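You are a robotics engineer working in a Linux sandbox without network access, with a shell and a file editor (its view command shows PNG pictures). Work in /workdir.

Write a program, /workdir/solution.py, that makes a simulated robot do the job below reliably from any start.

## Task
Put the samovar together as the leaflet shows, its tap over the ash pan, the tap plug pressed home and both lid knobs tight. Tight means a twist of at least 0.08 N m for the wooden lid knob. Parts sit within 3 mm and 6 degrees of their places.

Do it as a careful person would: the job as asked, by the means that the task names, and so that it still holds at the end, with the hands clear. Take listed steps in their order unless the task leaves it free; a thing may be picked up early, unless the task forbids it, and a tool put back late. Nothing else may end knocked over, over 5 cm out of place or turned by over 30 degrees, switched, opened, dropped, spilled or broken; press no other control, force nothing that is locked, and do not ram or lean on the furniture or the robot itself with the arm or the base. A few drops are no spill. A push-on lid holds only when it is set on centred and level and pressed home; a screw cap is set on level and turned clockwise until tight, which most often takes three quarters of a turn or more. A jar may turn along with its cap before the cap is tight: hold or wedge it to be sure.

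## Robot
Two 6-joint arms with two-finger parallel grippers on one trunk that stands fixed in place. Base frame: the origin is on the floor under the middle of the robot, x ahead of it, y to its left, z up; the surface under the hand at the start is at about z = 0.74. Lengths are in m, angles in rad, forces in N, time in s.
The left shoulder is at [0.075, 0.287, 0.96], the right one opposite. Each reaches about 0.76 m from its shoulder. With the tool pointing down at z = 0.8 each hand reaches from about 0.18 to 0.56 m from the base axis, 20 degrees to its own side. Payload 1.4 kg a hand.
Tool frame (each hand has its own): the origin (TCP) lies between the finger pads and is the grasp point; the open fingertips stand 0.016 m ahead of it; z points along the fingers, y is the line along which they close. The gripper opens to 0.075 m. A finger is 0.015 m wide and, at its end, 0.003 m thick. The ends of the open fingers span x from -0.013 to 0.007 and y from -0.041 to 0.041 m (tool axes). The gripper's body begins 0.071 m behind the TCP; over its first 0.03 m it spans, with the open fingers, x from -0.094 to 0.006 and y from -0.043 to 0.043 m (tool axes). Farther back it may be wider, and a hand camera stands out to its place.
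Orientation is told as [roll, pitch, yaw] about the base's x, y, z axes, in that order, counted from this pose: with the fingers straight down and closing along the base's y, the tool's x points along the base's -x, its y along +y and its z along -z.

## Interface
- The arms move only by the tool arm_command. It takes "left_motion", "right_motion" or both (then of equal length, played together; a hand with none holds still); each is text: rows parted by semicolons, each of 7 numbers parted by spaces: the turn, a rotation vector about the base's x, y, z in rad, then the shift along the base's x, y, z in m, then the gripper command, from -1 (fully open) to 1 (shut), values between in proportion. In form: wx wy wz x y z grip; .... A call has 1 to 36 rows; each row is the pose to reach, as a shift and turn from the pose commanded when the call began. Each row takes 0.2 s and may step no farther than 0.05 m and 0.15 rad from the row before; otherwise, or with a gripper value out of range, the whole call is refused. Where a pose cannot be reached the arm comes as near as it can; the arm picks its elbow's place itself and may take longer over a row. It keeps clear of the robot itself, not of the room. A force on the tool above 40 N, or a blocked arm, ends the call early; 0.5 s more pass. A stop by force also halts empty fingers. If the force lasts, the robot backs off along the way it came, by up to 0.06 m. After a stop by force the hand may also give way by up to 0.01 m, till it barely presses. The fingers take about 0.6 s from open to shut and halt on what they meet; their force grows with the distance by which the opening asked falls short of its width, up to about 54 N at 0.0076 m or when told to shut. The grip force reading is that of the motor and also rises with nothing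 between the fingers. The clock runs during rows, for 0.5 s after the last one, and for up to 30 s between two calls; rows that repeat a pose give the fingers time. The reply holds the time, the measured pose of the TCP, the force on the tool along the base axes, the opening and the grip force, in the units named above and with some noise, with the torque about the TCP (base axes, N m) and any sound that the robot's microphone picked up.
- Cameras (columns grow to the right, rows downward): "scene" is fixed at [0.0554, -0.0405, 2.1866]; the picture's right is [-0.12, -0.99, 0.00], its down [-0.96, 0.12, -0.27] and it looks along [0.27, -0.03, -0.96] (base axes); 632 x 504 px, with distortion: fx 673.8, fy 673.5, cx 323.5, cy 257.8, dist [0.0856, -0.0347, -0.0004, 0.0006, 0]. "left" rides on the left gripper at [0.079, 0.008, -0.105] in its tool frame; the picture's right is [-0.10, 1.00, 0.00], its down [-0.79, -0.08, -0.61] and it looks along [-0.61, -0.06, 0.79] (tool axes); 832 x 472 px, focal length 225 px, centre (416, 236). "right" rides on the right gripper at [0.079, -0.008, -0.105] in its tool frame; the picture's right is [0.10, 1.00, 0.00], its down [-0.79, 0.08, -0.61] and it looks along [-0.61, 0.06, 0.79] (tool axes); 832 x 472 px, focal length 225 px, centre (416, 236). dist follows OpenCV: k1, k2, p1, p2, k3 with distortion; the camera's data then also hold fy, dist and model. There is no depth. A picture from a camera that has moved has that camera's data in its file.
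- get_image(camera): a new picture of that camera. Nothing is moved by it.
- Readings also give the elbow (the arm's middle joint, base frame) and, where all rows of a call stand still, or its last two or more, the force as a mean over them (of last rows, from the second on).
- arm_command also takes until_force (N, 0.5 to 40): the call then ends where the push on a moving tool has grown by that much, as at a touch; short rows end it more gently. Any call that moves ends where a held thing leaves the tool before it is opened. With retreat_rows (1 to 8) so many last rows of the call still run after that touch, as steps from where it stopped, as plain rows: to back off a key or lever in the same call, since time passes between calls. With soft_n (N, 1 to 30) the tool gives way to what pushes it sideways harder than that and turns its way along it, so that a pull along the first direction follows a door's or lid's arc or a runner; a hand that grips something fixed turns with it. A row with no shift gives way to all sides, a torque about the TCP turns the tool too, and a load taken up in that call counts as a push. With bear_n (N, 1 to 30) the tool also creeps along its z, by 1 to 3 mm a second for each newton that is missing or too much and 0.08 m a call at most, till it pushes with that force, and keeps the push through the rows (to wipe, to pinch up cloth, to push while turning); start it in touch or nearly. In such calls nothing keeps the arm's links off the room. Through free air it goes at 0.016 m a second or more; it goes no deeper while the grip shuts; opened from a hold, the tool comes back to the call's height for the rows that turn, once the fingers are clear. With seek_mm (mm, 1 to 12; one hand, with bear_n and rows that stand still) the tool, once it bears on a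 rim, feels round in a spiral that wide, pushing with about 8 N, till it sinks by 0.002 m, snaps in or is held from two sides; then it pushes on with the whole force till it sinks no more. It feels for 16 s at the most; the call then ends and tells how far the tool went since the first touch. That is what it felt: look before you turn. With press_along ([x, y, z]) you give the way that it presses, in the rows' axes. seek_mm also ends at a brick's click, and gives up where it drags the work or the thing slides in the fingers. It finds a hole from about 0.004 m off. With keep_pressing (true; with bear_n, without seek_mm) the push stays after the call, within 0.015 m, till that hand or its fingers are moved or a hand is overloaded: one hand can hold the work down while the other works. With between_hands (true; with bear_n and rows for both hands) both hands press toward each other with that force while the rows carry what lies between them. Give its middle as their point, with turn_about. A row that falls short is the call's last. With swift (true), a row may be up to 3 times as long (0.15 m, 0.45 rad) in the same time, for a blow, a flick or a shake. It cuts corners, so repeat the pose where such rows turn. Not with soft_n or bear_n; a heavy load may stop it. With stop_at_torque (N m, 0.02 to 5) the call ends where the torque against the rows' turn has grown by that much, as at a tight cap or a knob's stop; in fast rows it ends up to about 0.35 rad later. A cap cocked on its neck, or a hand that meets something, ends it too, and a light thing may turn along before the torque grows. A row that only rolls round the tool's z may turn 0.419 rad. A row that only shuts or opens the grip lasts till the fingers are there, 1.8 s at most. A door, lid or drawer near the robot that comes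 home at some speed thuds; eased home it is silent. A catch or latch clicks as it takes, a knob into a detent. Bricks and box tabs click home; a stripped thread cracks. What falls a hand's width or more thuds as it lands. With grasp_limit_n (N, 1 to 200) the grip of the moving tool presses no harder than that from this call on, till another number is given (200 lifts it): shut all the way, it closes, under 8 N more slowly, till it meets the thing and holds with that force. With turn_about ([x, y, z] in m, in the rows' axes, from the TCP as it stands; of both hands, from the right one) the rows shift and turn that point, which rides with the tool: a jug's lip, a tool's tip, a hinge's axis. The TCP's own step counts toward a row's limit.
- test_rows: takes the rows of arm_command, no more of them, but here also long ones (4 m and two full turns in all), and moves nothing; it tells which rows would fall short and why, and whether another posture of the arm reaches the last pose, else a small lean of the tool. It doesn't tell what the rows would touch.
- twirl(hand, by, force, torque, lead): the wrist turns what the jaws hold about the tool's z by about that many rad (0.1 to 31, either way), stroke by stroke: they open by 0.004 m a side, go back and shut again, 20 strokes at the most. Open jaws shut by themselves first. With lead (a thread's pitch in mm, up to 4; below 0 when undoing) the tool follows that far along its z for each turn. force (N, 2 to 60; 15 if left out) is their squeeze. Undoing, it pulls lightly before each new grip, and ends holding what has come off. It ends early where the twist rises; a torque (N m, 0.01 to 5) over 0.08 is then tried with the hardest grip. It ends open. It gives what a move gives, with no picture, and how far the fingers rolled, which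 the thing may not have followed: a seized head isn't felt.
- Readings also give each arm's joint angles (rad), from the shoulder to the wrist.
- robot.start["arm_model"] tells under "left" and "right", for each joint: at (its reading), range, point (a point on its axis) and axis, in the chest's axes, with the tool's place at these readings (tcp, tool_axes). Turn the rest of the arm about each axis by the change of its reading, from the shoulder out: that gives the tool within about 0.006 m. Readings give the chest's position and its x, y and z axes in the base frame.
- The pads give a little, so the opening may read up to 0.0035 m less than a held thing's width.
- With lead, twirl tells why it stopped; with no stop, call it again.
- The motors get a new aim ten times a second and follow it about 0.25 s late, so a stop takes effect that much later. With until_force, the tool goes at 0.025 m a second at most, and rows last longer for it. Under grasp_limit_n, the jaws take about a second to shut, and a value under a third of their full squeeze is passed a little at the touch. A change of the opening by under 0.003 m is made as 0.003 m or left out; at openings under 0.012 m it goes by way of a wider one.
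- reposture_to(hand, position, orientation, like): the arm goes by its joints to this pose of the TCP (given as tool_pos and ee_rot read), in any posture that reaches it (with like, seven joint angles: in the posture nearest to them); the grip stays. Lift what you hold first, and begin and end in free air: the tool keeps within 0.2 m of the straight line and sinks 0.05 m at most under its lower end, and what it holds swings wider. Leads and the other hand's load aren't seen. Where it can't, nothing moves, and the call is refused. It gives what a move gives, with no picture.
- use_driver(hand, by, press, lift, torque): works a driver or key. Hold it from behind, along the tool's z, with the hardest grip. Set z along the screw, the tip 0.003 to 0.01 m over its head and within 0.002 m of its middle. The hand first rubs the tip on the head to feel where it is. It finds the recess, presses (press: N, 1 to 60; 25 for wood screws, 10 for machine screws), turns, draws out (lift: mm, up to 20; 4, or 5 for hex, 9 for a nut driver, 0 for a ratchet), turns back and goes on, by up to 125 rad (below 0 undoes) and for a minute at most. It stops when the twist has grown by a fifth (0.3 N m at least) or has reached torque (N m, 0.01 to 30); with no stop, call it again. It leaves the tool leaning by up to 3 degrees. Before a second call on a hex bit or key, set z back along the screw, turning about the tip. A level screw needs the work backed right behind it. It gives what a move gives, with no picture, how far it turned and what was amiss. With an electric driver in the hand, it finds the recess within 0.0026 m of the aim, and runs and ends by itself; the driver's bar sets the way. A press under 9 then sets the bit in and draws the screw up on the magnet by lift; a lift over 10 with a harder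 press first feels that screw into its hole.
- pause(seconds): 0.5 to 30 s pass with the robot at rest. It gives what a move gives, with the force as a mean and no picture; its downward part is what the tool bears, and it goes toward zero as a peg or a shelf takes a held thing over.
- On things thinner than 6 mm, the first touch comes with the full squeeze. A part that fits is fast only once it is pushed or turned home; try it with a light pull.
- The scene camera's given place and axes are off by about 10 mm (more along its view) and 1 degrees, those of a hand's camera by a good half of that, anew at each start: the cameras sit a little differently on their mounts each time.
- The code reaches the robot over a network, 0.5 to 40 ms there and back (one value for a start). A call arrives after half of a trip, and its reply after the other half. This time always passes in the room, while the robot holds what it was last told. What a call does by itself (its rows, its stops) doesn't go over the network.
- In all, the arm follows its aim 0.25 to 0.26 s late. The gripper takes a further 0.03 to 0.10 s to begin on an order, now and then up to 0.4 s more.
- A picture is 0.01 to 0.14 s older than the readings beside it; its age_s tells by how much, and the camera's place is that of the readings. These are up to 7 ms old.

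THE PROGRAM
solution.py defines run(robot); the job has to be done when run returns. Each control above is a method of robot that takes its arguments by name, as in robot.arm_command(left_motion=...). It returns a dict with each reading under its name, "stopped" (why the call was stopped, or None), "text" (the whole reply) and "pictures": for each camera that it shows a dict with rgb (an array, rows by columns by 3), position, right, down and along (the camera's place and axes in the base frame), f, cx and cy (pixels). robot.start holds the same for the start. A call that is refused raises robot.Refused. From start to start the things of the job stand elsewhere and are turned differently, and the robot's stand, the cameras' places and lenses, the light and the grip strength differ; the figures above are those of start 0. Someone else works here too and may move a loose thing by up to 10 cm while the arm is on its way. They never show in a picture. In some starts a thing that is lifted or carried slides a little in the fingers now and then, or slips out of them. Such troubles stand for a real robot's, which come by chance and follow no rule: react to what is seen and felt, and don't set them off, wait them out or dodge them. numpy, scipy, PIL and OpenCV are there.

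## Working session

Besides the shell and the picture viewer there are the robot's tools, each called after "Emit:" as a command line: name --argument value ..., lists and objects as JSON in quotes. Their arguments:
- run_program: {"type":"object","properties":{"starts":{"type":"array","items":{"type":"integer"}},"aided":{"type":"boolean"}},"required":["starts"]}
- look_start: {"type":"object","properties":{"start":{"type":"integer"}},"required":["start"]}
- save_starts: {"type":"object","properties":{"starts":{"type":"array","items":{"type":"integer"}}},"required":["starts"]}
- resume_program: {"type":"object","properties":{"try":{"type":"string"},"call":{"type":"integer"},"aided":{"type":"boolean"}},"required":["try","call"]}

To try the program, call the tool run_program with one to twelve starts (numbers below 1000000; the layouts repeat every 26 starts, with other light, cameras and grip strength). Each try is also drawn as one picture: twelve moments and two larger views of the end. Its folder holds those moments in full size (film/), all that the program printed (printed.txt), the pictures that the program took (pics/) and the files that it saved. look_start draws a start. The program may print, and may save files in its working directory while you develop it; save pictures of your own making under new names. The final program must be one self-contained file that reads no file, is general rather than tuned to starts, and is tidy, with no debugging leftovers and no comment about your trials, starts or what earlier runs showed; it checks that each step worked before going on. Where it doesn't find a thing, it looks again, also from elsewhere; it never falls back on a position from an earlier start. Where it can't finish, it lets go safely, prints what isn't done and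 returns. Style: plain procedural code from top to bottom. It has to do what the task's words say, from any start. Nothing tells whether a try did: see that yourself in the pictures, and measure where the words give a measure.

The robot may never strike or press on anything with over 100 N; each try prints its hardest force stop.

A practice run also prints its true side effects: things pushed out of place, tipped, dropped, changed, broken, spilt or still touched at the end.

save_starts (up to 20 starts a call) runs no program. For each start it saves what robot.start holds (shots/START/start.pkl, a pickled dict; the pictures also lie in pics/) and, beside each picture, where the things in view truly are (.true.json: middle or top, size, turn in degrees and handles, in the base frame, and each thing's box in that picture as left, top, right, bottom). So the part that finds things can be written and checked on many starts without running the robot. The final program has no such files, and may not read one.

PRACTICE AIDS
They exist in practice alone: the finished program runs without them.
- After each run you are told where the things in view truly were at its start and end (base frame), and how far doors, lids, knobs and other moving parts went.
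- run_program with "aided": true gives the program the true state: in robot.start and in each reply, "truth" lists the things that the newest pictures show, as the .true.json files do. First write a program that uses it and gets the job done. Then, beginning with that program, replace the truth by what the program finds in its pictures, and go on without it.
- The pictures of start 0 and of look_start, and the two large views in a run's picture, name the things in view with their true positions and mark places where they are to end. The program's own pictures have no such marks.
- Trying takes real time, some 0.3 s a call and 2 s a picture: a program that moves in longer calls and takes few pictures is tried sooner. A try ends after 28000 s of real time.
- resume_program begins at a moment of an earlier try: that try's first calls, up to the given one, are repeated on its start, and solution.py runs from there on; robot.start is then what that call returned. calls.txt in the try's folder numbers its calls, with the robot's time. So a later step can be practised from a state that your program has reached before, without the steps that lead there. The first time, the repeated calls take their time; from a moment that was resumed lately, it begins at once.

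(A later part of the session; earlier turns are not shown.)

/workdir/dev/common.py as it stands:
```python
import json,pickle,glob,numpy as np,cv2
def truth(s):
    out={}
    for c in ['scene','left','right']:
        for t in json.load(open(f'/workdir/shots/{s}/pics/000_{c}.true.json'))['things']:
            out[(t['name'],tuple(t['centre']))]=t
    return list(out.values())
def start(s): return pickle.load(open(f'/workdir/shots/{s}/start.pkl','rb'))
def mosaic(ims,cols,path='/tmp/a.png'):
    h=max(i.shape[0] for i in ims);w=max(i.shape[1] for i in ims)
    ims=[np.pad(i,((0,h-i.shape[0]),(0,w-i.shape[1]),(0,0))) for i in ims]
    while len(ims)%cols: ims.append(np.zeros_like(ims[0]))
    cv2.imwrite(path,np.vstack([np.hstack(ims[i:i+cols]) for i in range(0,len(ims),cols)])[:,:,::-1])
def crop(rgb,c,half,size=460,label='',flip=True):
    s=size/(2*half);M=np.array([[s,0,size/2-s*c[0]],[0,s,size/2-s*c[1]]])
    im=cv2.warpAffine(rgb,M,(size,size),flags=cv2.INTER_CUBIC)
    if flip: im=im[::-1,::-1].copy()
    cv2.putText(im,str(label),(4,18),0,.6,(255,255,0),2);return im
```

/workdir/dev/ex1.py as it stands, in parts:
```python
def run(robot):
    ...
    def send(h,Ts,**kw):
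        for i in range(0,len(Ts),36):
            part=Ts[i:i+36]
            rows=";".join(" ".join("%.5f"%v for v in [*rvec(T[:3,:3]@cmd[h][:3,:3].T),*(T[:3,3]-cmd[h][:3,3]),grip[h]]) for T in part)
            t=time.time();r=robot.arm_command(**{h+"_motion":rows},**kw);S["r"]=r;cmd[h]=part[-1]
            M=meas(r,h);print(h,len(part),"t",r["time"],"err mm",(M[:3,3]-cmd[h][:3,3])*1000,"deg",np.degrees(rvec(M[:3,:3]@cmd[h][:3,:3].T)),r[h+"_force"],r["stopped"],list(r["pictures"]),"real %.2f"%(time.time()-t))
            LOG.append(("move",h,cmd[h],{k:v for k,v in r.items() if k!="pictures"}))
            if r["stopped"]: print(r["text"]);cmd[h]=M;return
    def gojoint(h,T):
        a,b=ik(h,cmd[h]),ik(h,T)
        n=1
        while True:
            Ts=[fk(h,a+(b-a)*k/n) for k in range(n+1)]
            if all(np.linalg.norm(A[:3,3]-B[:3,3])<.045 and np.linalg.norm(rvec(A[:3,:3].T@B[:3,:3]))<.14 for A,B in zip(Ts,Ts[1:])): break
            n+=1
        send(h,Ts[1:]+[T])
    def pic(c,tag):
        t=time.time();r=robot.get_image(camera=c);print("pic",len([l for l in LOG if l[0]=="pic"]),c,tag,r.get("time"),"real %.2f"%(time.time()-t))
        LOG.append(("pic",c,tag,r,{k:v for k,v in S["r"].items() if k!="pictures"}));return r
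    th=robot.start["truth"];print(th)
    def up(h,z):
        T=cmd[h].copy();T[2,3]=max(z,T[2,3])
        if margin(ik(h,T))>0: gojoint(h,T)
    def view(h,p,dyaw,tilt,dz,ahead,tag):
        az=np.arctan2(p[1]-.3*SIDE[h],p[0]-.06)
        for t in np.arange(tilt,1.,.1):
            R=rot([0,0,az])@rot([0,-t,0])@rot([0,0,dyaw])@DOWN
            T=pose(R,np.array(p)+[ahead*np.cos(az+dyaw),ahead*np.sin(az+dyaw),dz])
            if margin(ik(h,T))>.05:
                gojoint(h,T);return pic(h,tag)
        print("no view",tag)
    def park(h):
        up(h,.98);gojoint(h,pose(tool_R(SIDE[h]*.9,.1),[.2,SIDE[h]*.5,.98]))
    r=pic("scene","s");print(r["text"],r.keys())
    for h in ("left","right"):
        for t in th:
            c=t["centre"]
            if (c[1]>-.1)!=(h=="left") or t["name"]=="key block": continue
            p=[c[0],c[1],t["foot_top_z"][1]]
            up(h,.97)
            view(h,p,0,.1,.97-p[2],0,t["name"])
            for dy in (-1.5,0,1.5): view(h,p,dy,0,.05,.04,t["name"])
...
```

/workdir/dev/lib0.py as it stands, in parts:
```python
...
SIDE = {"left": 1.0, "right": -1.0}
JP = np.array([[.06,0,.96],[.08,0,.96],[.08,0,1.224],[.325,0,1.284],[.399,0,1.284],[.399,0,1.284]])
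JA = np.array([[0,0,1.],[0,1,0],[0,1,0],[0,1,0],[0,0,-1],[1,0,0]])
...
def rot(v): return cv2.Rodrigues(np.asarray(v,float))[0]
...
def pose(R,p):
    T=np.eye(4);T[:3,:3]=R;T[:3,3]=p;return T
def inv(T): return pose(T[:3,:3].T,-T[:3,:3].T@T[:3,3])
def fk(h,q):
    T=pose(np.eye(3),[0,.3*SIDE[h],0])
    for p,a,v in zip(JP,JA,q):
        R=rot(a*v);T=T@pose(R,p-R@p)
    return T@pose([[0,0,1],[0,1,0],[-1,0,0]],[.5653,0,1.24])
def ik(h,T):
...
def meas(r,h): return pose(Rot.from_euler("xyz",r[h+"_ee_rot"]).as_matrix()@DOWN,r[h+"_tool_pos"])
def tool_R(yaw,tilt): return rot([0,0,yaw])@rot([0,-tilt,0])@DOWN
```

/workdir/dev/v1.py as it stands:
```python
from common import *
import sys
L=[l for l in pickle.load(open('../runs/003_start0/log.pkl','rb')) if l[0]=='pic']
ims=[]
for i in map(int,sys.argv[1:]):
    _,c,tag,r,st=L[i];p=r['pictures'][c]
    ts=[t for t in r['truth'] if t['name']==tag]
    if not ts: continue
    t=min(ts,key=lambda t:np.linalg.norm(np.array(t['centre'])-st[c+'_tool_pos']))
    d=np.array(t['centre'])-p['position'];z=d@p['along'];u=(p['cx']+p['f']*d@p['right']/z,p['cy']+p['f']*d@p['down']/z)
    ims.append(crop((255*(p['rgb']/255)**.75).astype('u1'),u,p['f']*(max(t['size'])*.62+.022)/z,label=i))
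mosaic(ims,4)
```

View /tmp/a.png

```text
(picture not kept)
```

```bash
cd /workdir/dev; python3 -c "
from common import *
L=[l for l in pickle.load(open('../runs/003_start0/log.pkl','rb')) if l[0]=='pic']
mosaic([L[i][3]['pictures']['right']['rgb'][::-1,::-1] for i in (60,61,62,63)],2,'/tmp/b.png')"
```

```text
(no output)
```

View /tmp/b.png

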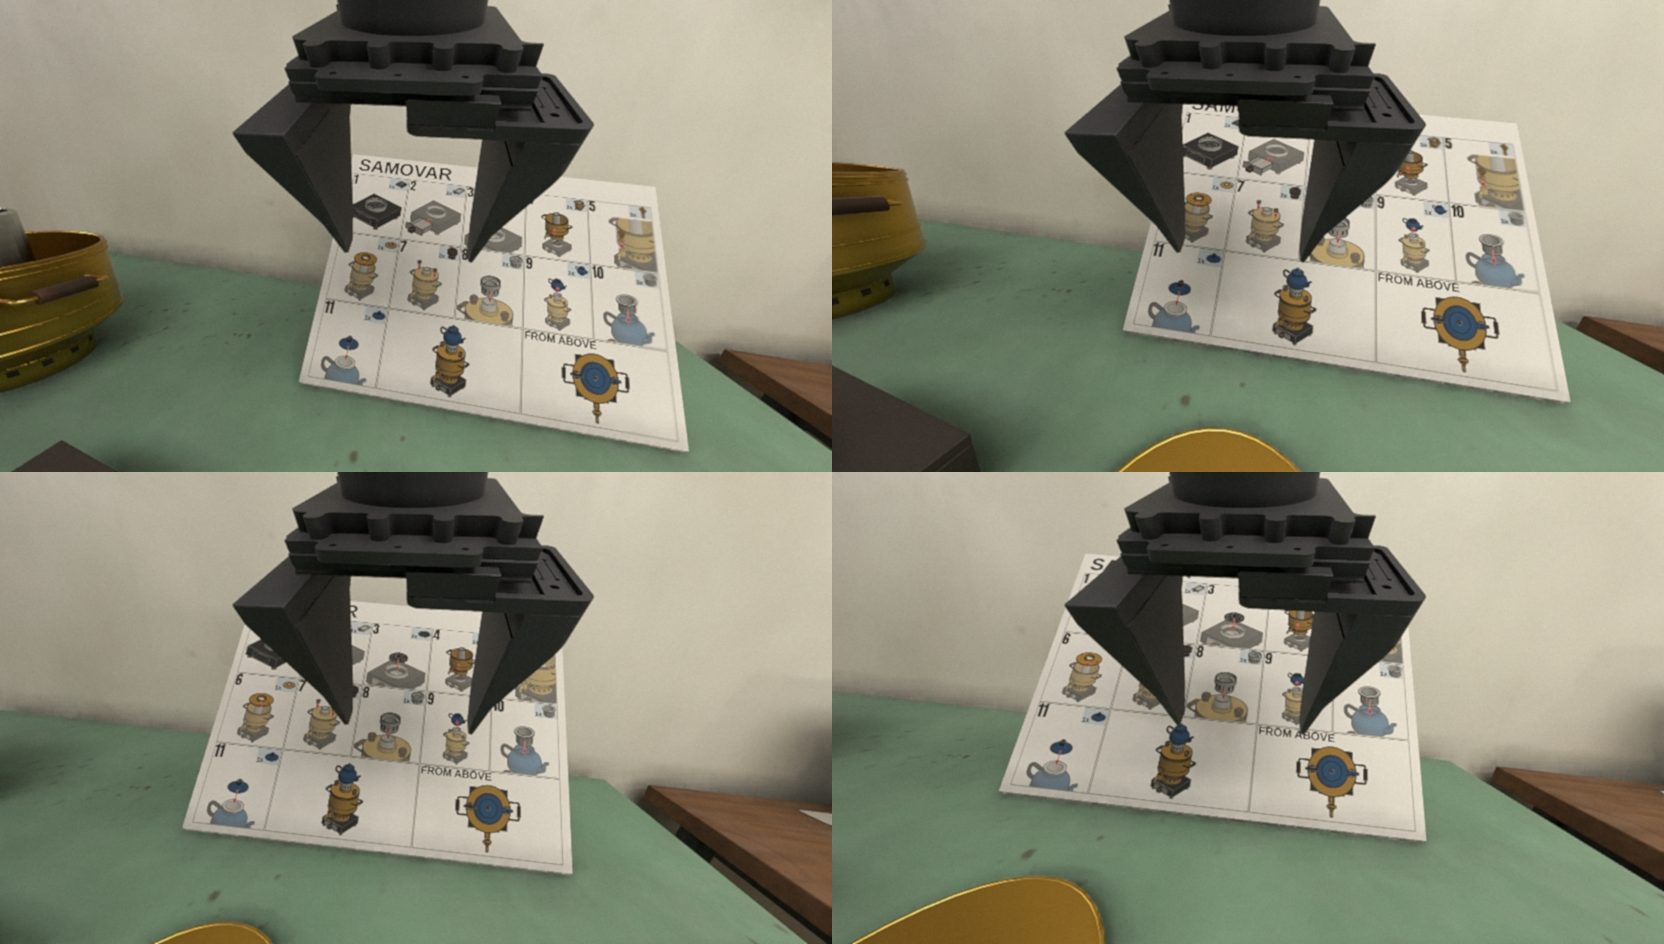

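```bash
cd /workdir/dev; python3 v1.py 21 22 24 29 36 39 42 44 46 47 48 49 52 54 57 59; python3 -c "
from common import *
L=[l for l in pickle.load(open('../runs/003_start0/log.pkl','rb')) if l[0]=='pic']
a=L[65][3]['pictures']['right']['rgb'][::-1,::-1];b=L[61][3]['pictures']['right']['rgb'][::-1,::-1]
mosaic([cv2.resize(b[130:400,400:740],None,fx=4,fy=4,interpolation=cv2.INTER_CUBIC)],1,'/tmp/b.png')"
```

```text
(no output)
```

View /tmp/a.png

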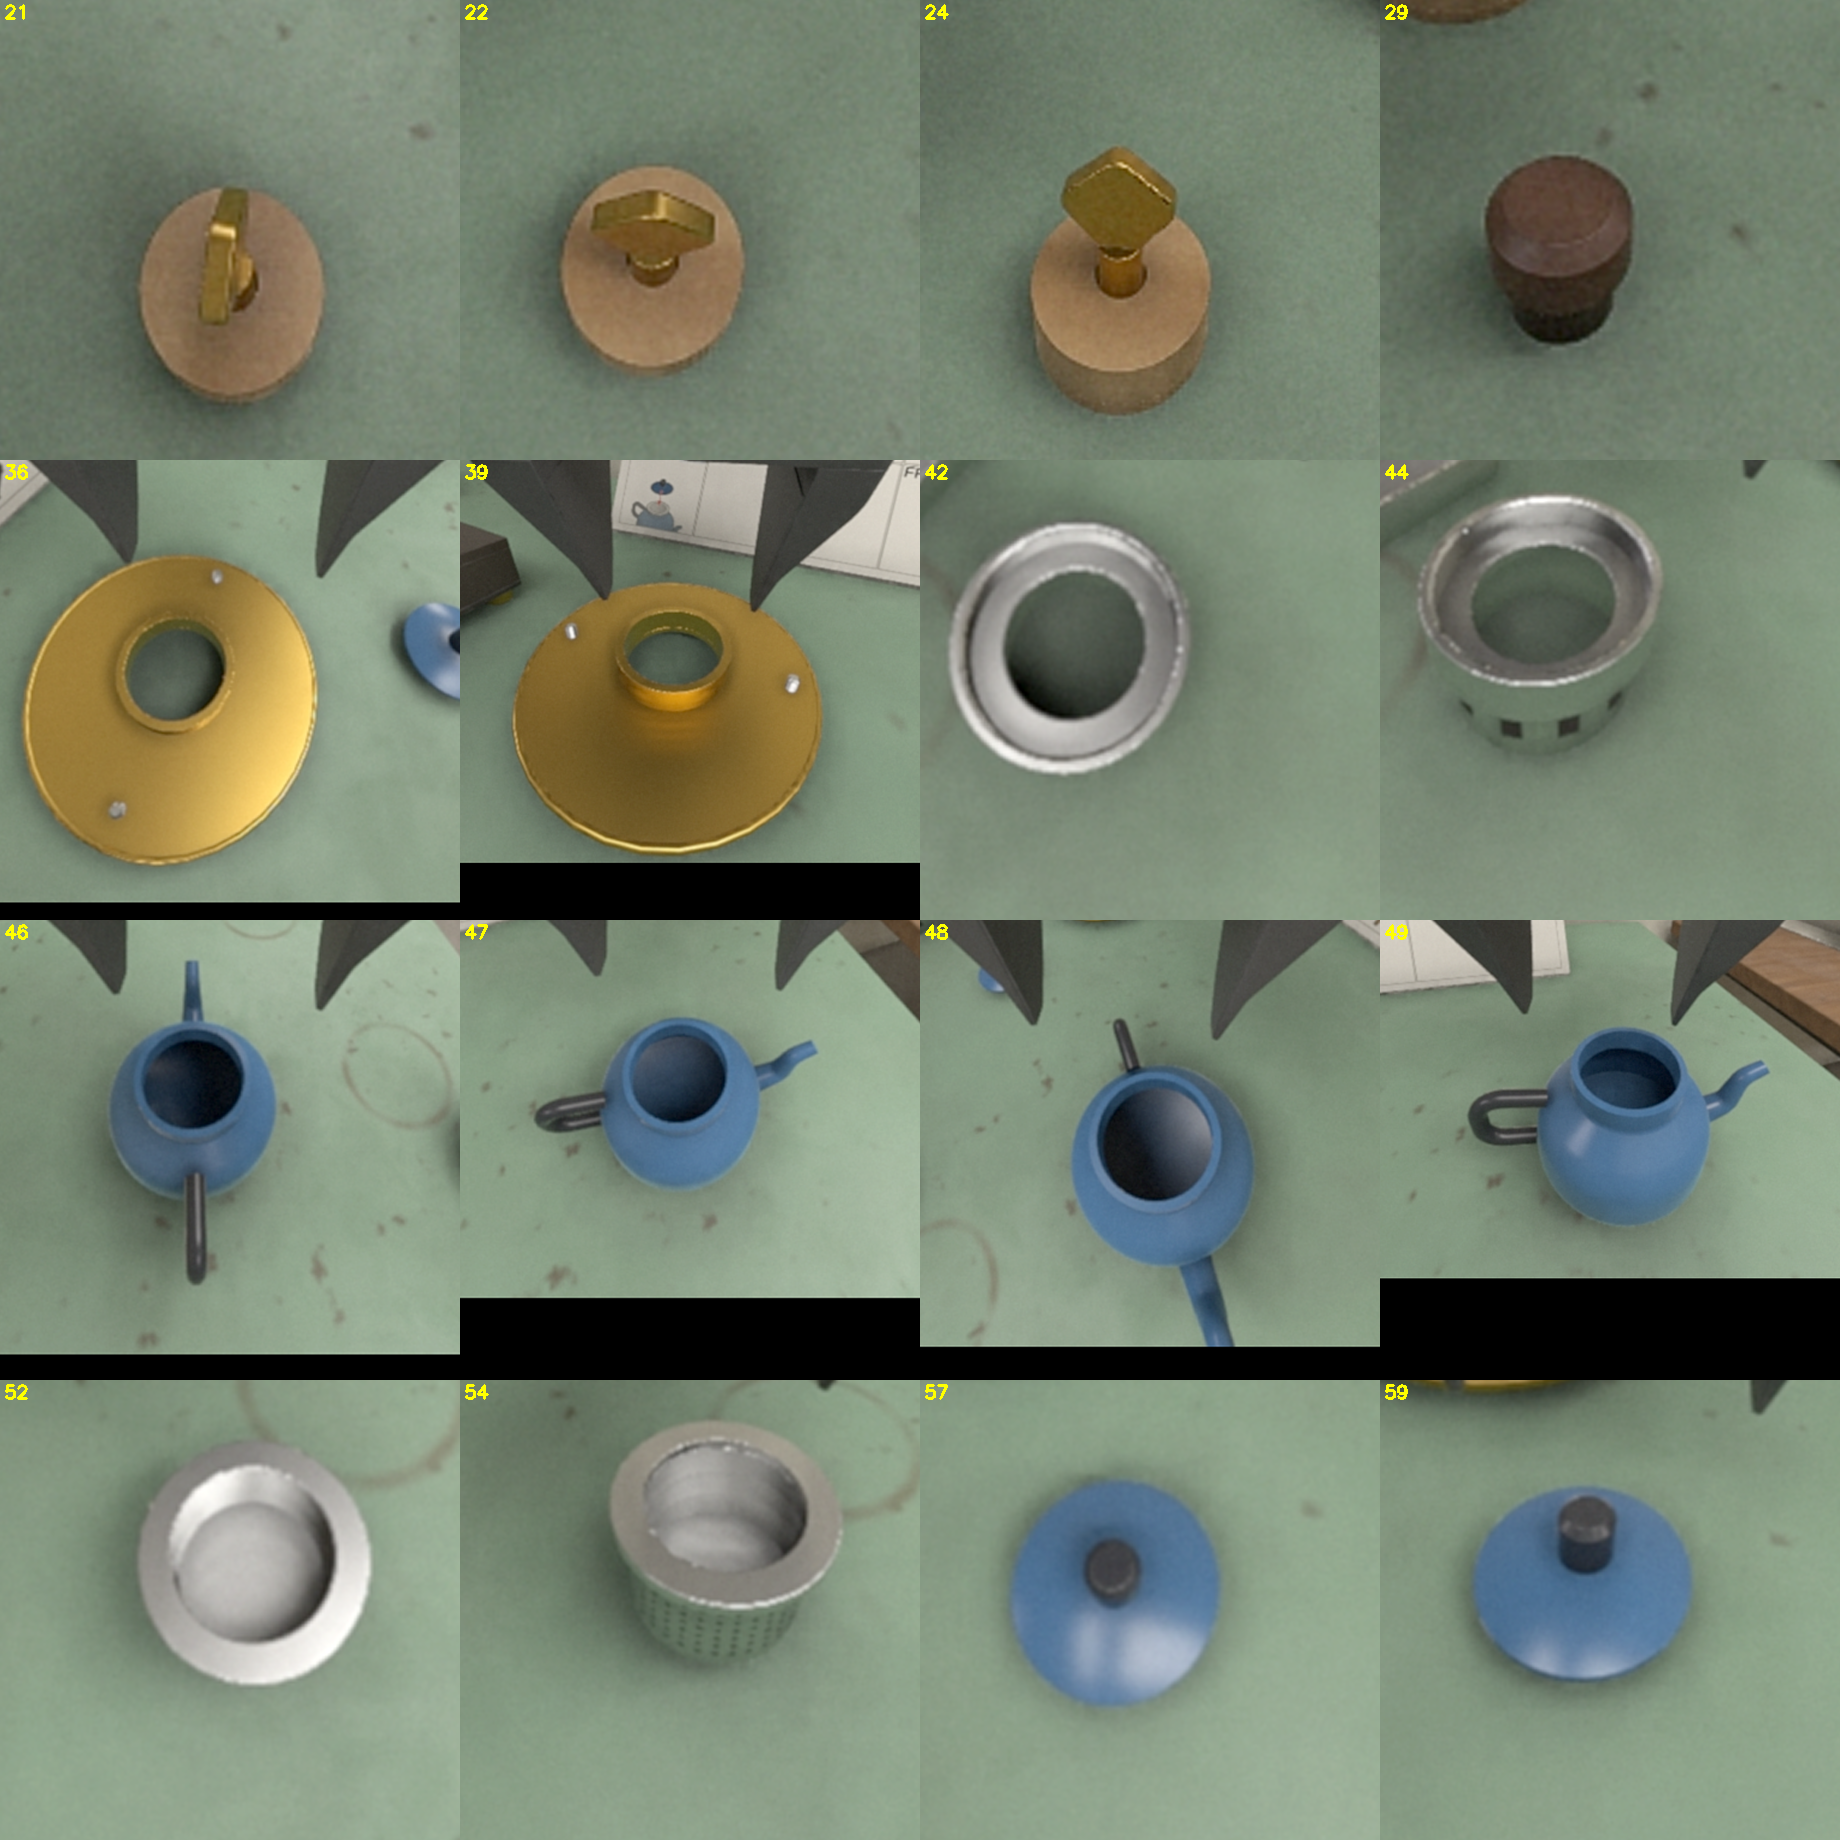

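View /tmp/b.png

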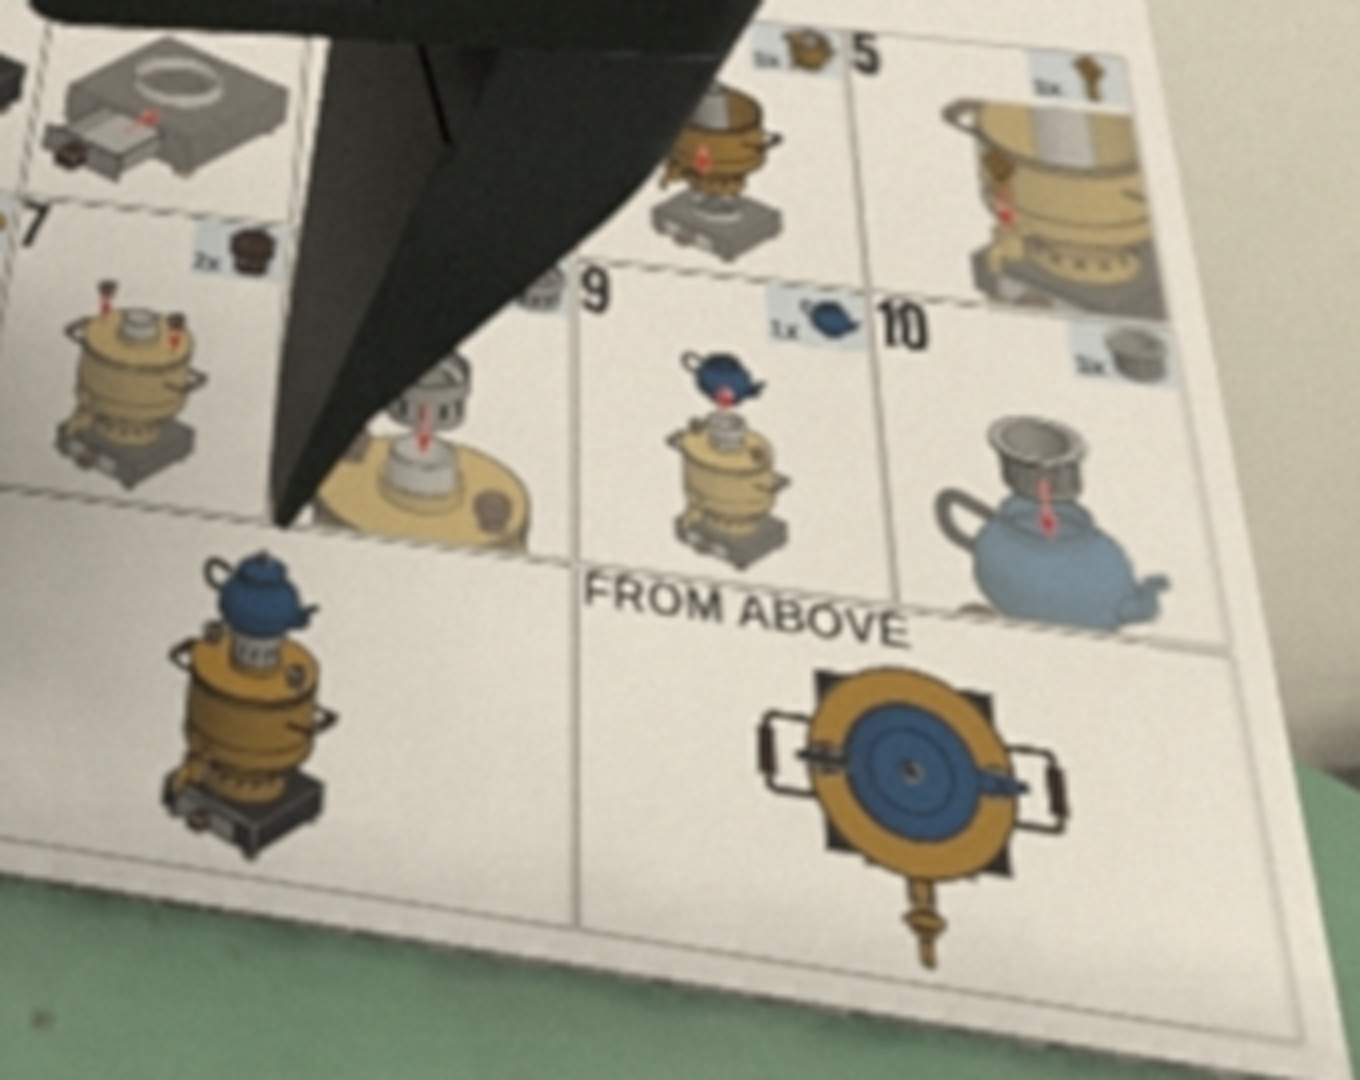

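```bash
cd /workdir/dev; cat >> lib0.py <<'E'
def jac(h,q):
    T=pose(np.eye(3),[0,.3*SIDE[h],0]);tip=fk(h,q)[:3,3];J=[]
    for p,a,v in zip(JP,JA,q):
        A=T[:3,:3]@a;P=T[:3,:3]@p+T[:3,3];J.append([*np.cross(A,tip-P),*A])
        R=rot(a*v);T=T@pose(R,p-R@p)
    return np.array(J).T
E
cat > j1.py <<'E'
from lib0 import *
L=[l for l in pickle.load(open('../runs/003_start0/log.pkl','rb')) if l[0]=='move']
for h in SIDE:
    E=[];Tq=[];D=[];prev=None
    for _,hh,c,r in L:
        if hh!=h: continue
        q=ik(h,meas(r,h));e=ik(h,c)-q;tau=-jac(h,q).T@np.r_[r[h+'_force'],r[h+'_wrist_torque']]
        if prev is not None: E.append(e);Tq.append(tau);D.append(q-prev)
        prev=q
    E,Tq,D=map(np.array,(E,Tq,D))
    for j in range(6):
        k=np.polyfit(E[:,j],Tq[:,j],1);p=D[:,j]>.03;m=D[:,j]<-.03
        print(h,j,'kp',k,'res %.3f'%np.std(Tq[:,j]-np.polyval(k,E[:,j])),'lag+ %.1f %.1f lag- %.1f %.1f'%tuple(1000*np.array([E[p,j].mean(),E[p,j].std(),E[m,j].mean(),E[m,j].std()])))
E
python3 j1.py
```

```text
left 0 kp [31.5379  0.003 ] res 0.309 lag+ 3.8 3.7 lag- -5.1 2.7
left 1 kp [-13.0467  -0.114 ] res 1.204 lag+ 24.7 5.0 lag- -22.3 13.2
left 2 kp [129.0813   0.1552] res 1.278 lag+ 13.8 6.3 lag- -14.6 12.4
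left 3 kp [-31.1936   0.1185] res 1.976 lag+ 18.0 8.0 lag- -20.3 4.7
left 4 kp [0.7671 0.0012] res 0.130 lag+ 16.6 2.7 lag- -15.8 1.0
left 5 kp [0.7428 0.0017] res 0.184 lag+ 19.2 4.7 lag- -20.6 2.0
right 0 kp [32.4151 -0.0686] res 0.270 lag+ 6.8 3.9 lag- -6.6 5.3
right 1 kp [-12.8031  -0.2731] res 1.159 lag+ 24.4 6.0 lag- -26.2 10.4
right 2 kp [79.5854  0.1236] res 1.742 lag+ 12.9 9.8 lag- -21.7 16.6
right 3 kp [-37.2449  -0.1157] res 1.775 lag+ 23.8 7.7 lag- -21.6 8.1
right 4 kp [4.4133 0.0441] res 0.159 lag+ 18.4 4.8 lag- -17.9 0.8
right 5 kp [1.4162 0.0764] res 0.162 lag+ 16.7 10.5 lag- -19.7 2.8
```

```bash
cd /workdir/dev; python3 - <<'E'
s=open('ex1.py').read()
s=s[:s.index('    r=pic("scene","s")')].replace(';print(th)','').replace(';print(h,len(part)',';0 and print(h,len(part)').replace(';print("pic"',';0 and print("pic"')
s+='''
    print(time.strftime("%T"))
    park("right")
    h="left"
    T0=pose(tool_R(-.6,.2),[.38,.05,.88]);gojoint(h,T0);q0=ik(h,T0)
    for j in range(6):
        seq=[50,60,30,10,0,-10,-20,-24,-28,-32,-40,-60,-30,-15,-5,0,5,7,9,11,13,25,0] if j else [30,40,30,25,20,15,13,11,9,7,0,-20,-10,-5,0,5,7,9,11,25,0]
        for d in seq:
            q=q0.copy();q[j]+=d/1000;send(h,[fk(h,q)]);pic(h,"j%d"%j)
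    print(time.strftime("%T"))
    pickle.dump(LOG,open("log.pkl","wb"))
'''
open('ex2.py','w').write(s)
E
cat lib0.py ex2.py > ../solution.py
```

```text
(no output)
```

Emit:
run_program --starts '[0,1]' --aided true

```text
start 0: the program ran to its end; ended at 113 s after 275 calls; force stops 0; side effects: none; picture: runs/004_start0/film.png
truly, at the start (base frame, m): samovar firebox middle [0.51, -0.035, 0.768], turned -98.0 degrees; ash pan middle [0.306, -0.049, 0.752], turned -87.0 degrees; fire grate middle [0.363, 0.367, 0.75], turned -149.0 degrees; brass boiler middle [0.623, 0.202, 0.826], turned -94.0 degrees; boiler lid middle [0.538, -0.219, 0.751], turned 94.0 degrees; teapot crown middle [0.321, -0.151, 0.759], turned -98.0 degrees; enamel teapot middle [0.459, -0.499, 0.778], turned -99.0 degrees; tea strainer middle [0.274, -0.442, 0.756], turned 140.0 degrees; enamel teapot lid middle [0.407, -0.291, 0.754], turned -91.0 degrees; tap plug middle [0.392, 0.201, 0.769], turned -119.0 degrees; wooden lid knob middle [0.29, 0.215, 0.751], turned 28.0 degrees; wooden lid knob middle [0.307, 0.093, 0.751], turned 18.0 degrees; key block middle [0.392, 0.201, 0.748], turned -119.0 degrees
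truly, at the end (base frame, m): samovar firebox middle [0.51, -0.035, 0.768], turned -98.0 degrees; ash pan middle [0.306, -0.049, 0.752], turned -87.0 degrees; fire grate middle [0.363, 0.367, 0.75], turned -149.0 degrees; brass boiler middle [0.623, 0.202, 0.826], turned -94.0 degrees; boiler lid middle [0.538, -0.219, 0.751], turned 94.0 degrees; teapot crown middle [0.321, -0.151, 0.759], turned -98.0 degrees; enamel teapot middle [0.459, -0.499, 0.778], turned -99.0 degrees; tea strainer middle [0.274, -0.442, 0.756], turned 140.0 degrees; enamel teapot lid middle [0.407, -0.291, 0.754], turned -91.0 degrees; tap plug middle [0.392, 0.201, 0.769], turned -119.0 degrees; wooden lid knob middle [0.29, 0.215, 0.751], turned 28.0 degrees; wooden lid knob middle [0.307, 0.093, 0.751], turned 18.0 degrees; key block middle [0.392, 0.201, 0.748], turned -119.0 degrees
/workdir/runs/004_start0 2
08:25:58
08:28:39

start 1: the program ran to its end; ended at 108 s after 275 calls; force stops 0; side effects: none; picture: runs/004_start1/film.png
truly, at the start (base frame, m): samovar firebox middle [0.598, 0.042, 0.768], turned -175.0 degrees; ash pan middle [0.353, 0.145, 0.752], turned -134.0 degrees; fire grate middle [0.526, 0.382, 0.75], turned -101.0 degrees; brass boiler middle [0.7, 0.339, 0.826], turned 97.0 degrees; boiler lid middle [0.547, -0.202, 0.751], turned 87.0 degrees; teapot crown middle [0.396, 0.0, 0.759], turned 160.0 degrees; enamel teapot middle [0.509, -0.436, 0.778], turned 2.0 degrees; tea strainer middle [0.337, -0.113, 0.756], turned 120.0 degrees; enamel teapot lid middle [0.364, -0.377, 0.754], turned 68.0 degrees; tap plug middle [0.54, 0.283, 0.769], turned -67.0 degrees; wooden lid knob middle [0.283, 0.035, 0.751], turned 171.0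 degrees; wooden lid knob middle [0.304, 0.361, 0.751], turned -118.0 degrees; key block middle [0.54, 0.283, 0.748], turned -67.0 degrees
truly, at the end (base frame, m): samovar firebox middle [0.598, 0.042, 0.768], turned -175.0 degrees; ash pan middle [0.353, 0.145, 0.752], turned -134.0 degrees; fire grate middle [0.526, 0.382, 0.75], turned -101.0 degrees; brass boiler middle [0.7, 0.339, 0.826], turned 97.0 degrees; boiler lid middle [0.547, -0.202, 0.751], turned 87.0 degrees; teapot crown middle [0.396, 0.0, 0.759], turned 160.0 degrees; enamel teapot middle [0.509, -0.436, 0.778], turned 2.0 degrees; tea strainer middle [0.337, -0.113, 0.756], turned 120.0 degrees; enamel teapot lid middle [0.364, -0.377, 0.754], turned 68.0 degrees; tap plug middle [0.54, 0.283, 0.769], turned -67.0 degrees; wooden lid knob middle [0.283, 0.035, 0.751], turned 171.0 degrees; wooden lid knob middle [0.304, 0.361, 0.751], turned -118.0 degrees; key block middle [0.54, 0.283, 0.748], turned -67.0 degrees
/workdir/runs/004_start1 2
08:25:58
08:28:30
```

```bash
cd /workdir/dev; cat >> common.py <<'E'
def plot(series,size=(520,380),title=''):
    im=np.full((size[1],size[0],3),255,'u1');X=np.concatenate([np.asarray(s[0],float) for s in series]);Y=np.concatenate([np.asarray(s[1],float) for s in series])
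    x0,x1,y0,y1=X.min(),X.max()+1e-9,Y.min(),Y.max()+1e-9
    f=lambda x,y:(int(45+(x-x0)/(x1-x0)*(size[0]-60)),int(size[1]-25-(y-y0)/(y1-y0)*(size[1]-45)))
    def ticks(a,b):
        s=10**np.floor(np.log10((b-a)/3));s*=[k for k in (1,2,5,10) if (b-a)/(s*k)<=9][0];return np.arange(np.ceil(a/s),np.floor(b/s)+1)*s
    for t in ticks(x0,x1): cv2.line(im,f(t,y0),f(t,y1),(215,215,215));cv2.putText(im,'%g'%t,(f(t,y0)[0]-10,size[1]-8),0,.4,(0,0,0))
    for t in ticks(y0,y1): cv2.line(im,f(x0,t),f(x1,t),(215,215,215));cv2.putText(im,'%g'%t,(2,f(x0,t)[1]+4),0,.4,(0,0,0))
    for s,c in zip(series,[(220,0,0),(0,150,0),(0,0,220),(200,0,200),(0,170,170),(150,120,0),(0,0,0)]*9):
        P=[f(x,y) for x,y in zip(s[0],s[1])]
        for a,b in zip(P,P[1:]):
            if len(s)<3: cv2.line(im,a,b,c,1,cv2.LINE_AA)
        for a in P: cv2.circle(im,a,2,c,-1)
    cv2.putText(im,title,(50,14),0,.5,(0,0,0));return im
E
cat > j2.py <<'E'
from lib0 import *
from common import *
from scipy.optimize import least_squares
ims=[]
for s in (0,1):
  L=pickle.load(open(f'../runs/004_start{s}/log.pkl','rb'))
  for j in range(6):
    rows=[(L[i-1][2],l[4],l[3]['pictures']['left']) for i,l in enumerate(L) if l[0]=='pic' and l[2]=='j%d'%j]
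    h='left';C=np.array([ik(h,r[0]) for r in rows]);Q=np.array([ik(h,meas(r[1],h)) for r in rows])
    p0=rows[0][2];g0=cv2.cvtColor(p0['rgb'],cv2.COLOR_RGB2GRAY);m=np.full(g0.shape,255,'u1');m[195:,215:620]=0
    pts=cv2.goodFeaturesToTrack(g0,300,.01,7,mask=m);cam=lambda p:pose(np.array([p['right'],p['down'],p['along']]).T,p['position'])
    T=cam(p0);d=np.c_[(pts[:,0]-[416,236])/224.9,np.ones(len(pts))]@T[:3,:3].T;t=(.75-T[2,3])/d[:,2];X=T[:3,3]+d*t[:,None];ok=(t>0)&(t<.45)
    X=X[ok];pts=pts[ok];M=inv(fk(h,Q[0]))@T;V=[]
    for r,q in zip(rows,Q):
        g=cv2.cvtColor(r[2]['rgb'],cv2.COLOR_RGB2GRAY);u,st,_=cv2.calcOpticalFlowPyrLK(g0,g,pts,None,winSize=(15,15),maxLevel=4)
        def res(x):
            qq=q.copy();qq[j]+=x[0];K=inv(fk(h,qq)@M);Y=X@K[:3,:3].T+K[:3,3];return (Y[:,:2]/Y[:,2:]*224.9+[416,236]-u[:,0]).ravel()
        V.append(least_squares(res,[0],loss='soft_l1',f_scale=.2).x[0])
    V=np.array(V);ims.append(plot([((C[:,j]-C[-1,j])*1e3,(Q[:,j]-C[-1,j])*1e3),((C[:,j]-C[-1,j])*1e3,(Q[:,j]+V-C[-1,j])*1e3)],(460,340),title=f's{s} j{j}'))
mosaic(ims,4)
E
python3 j2.py
```

```text
(no output)
```

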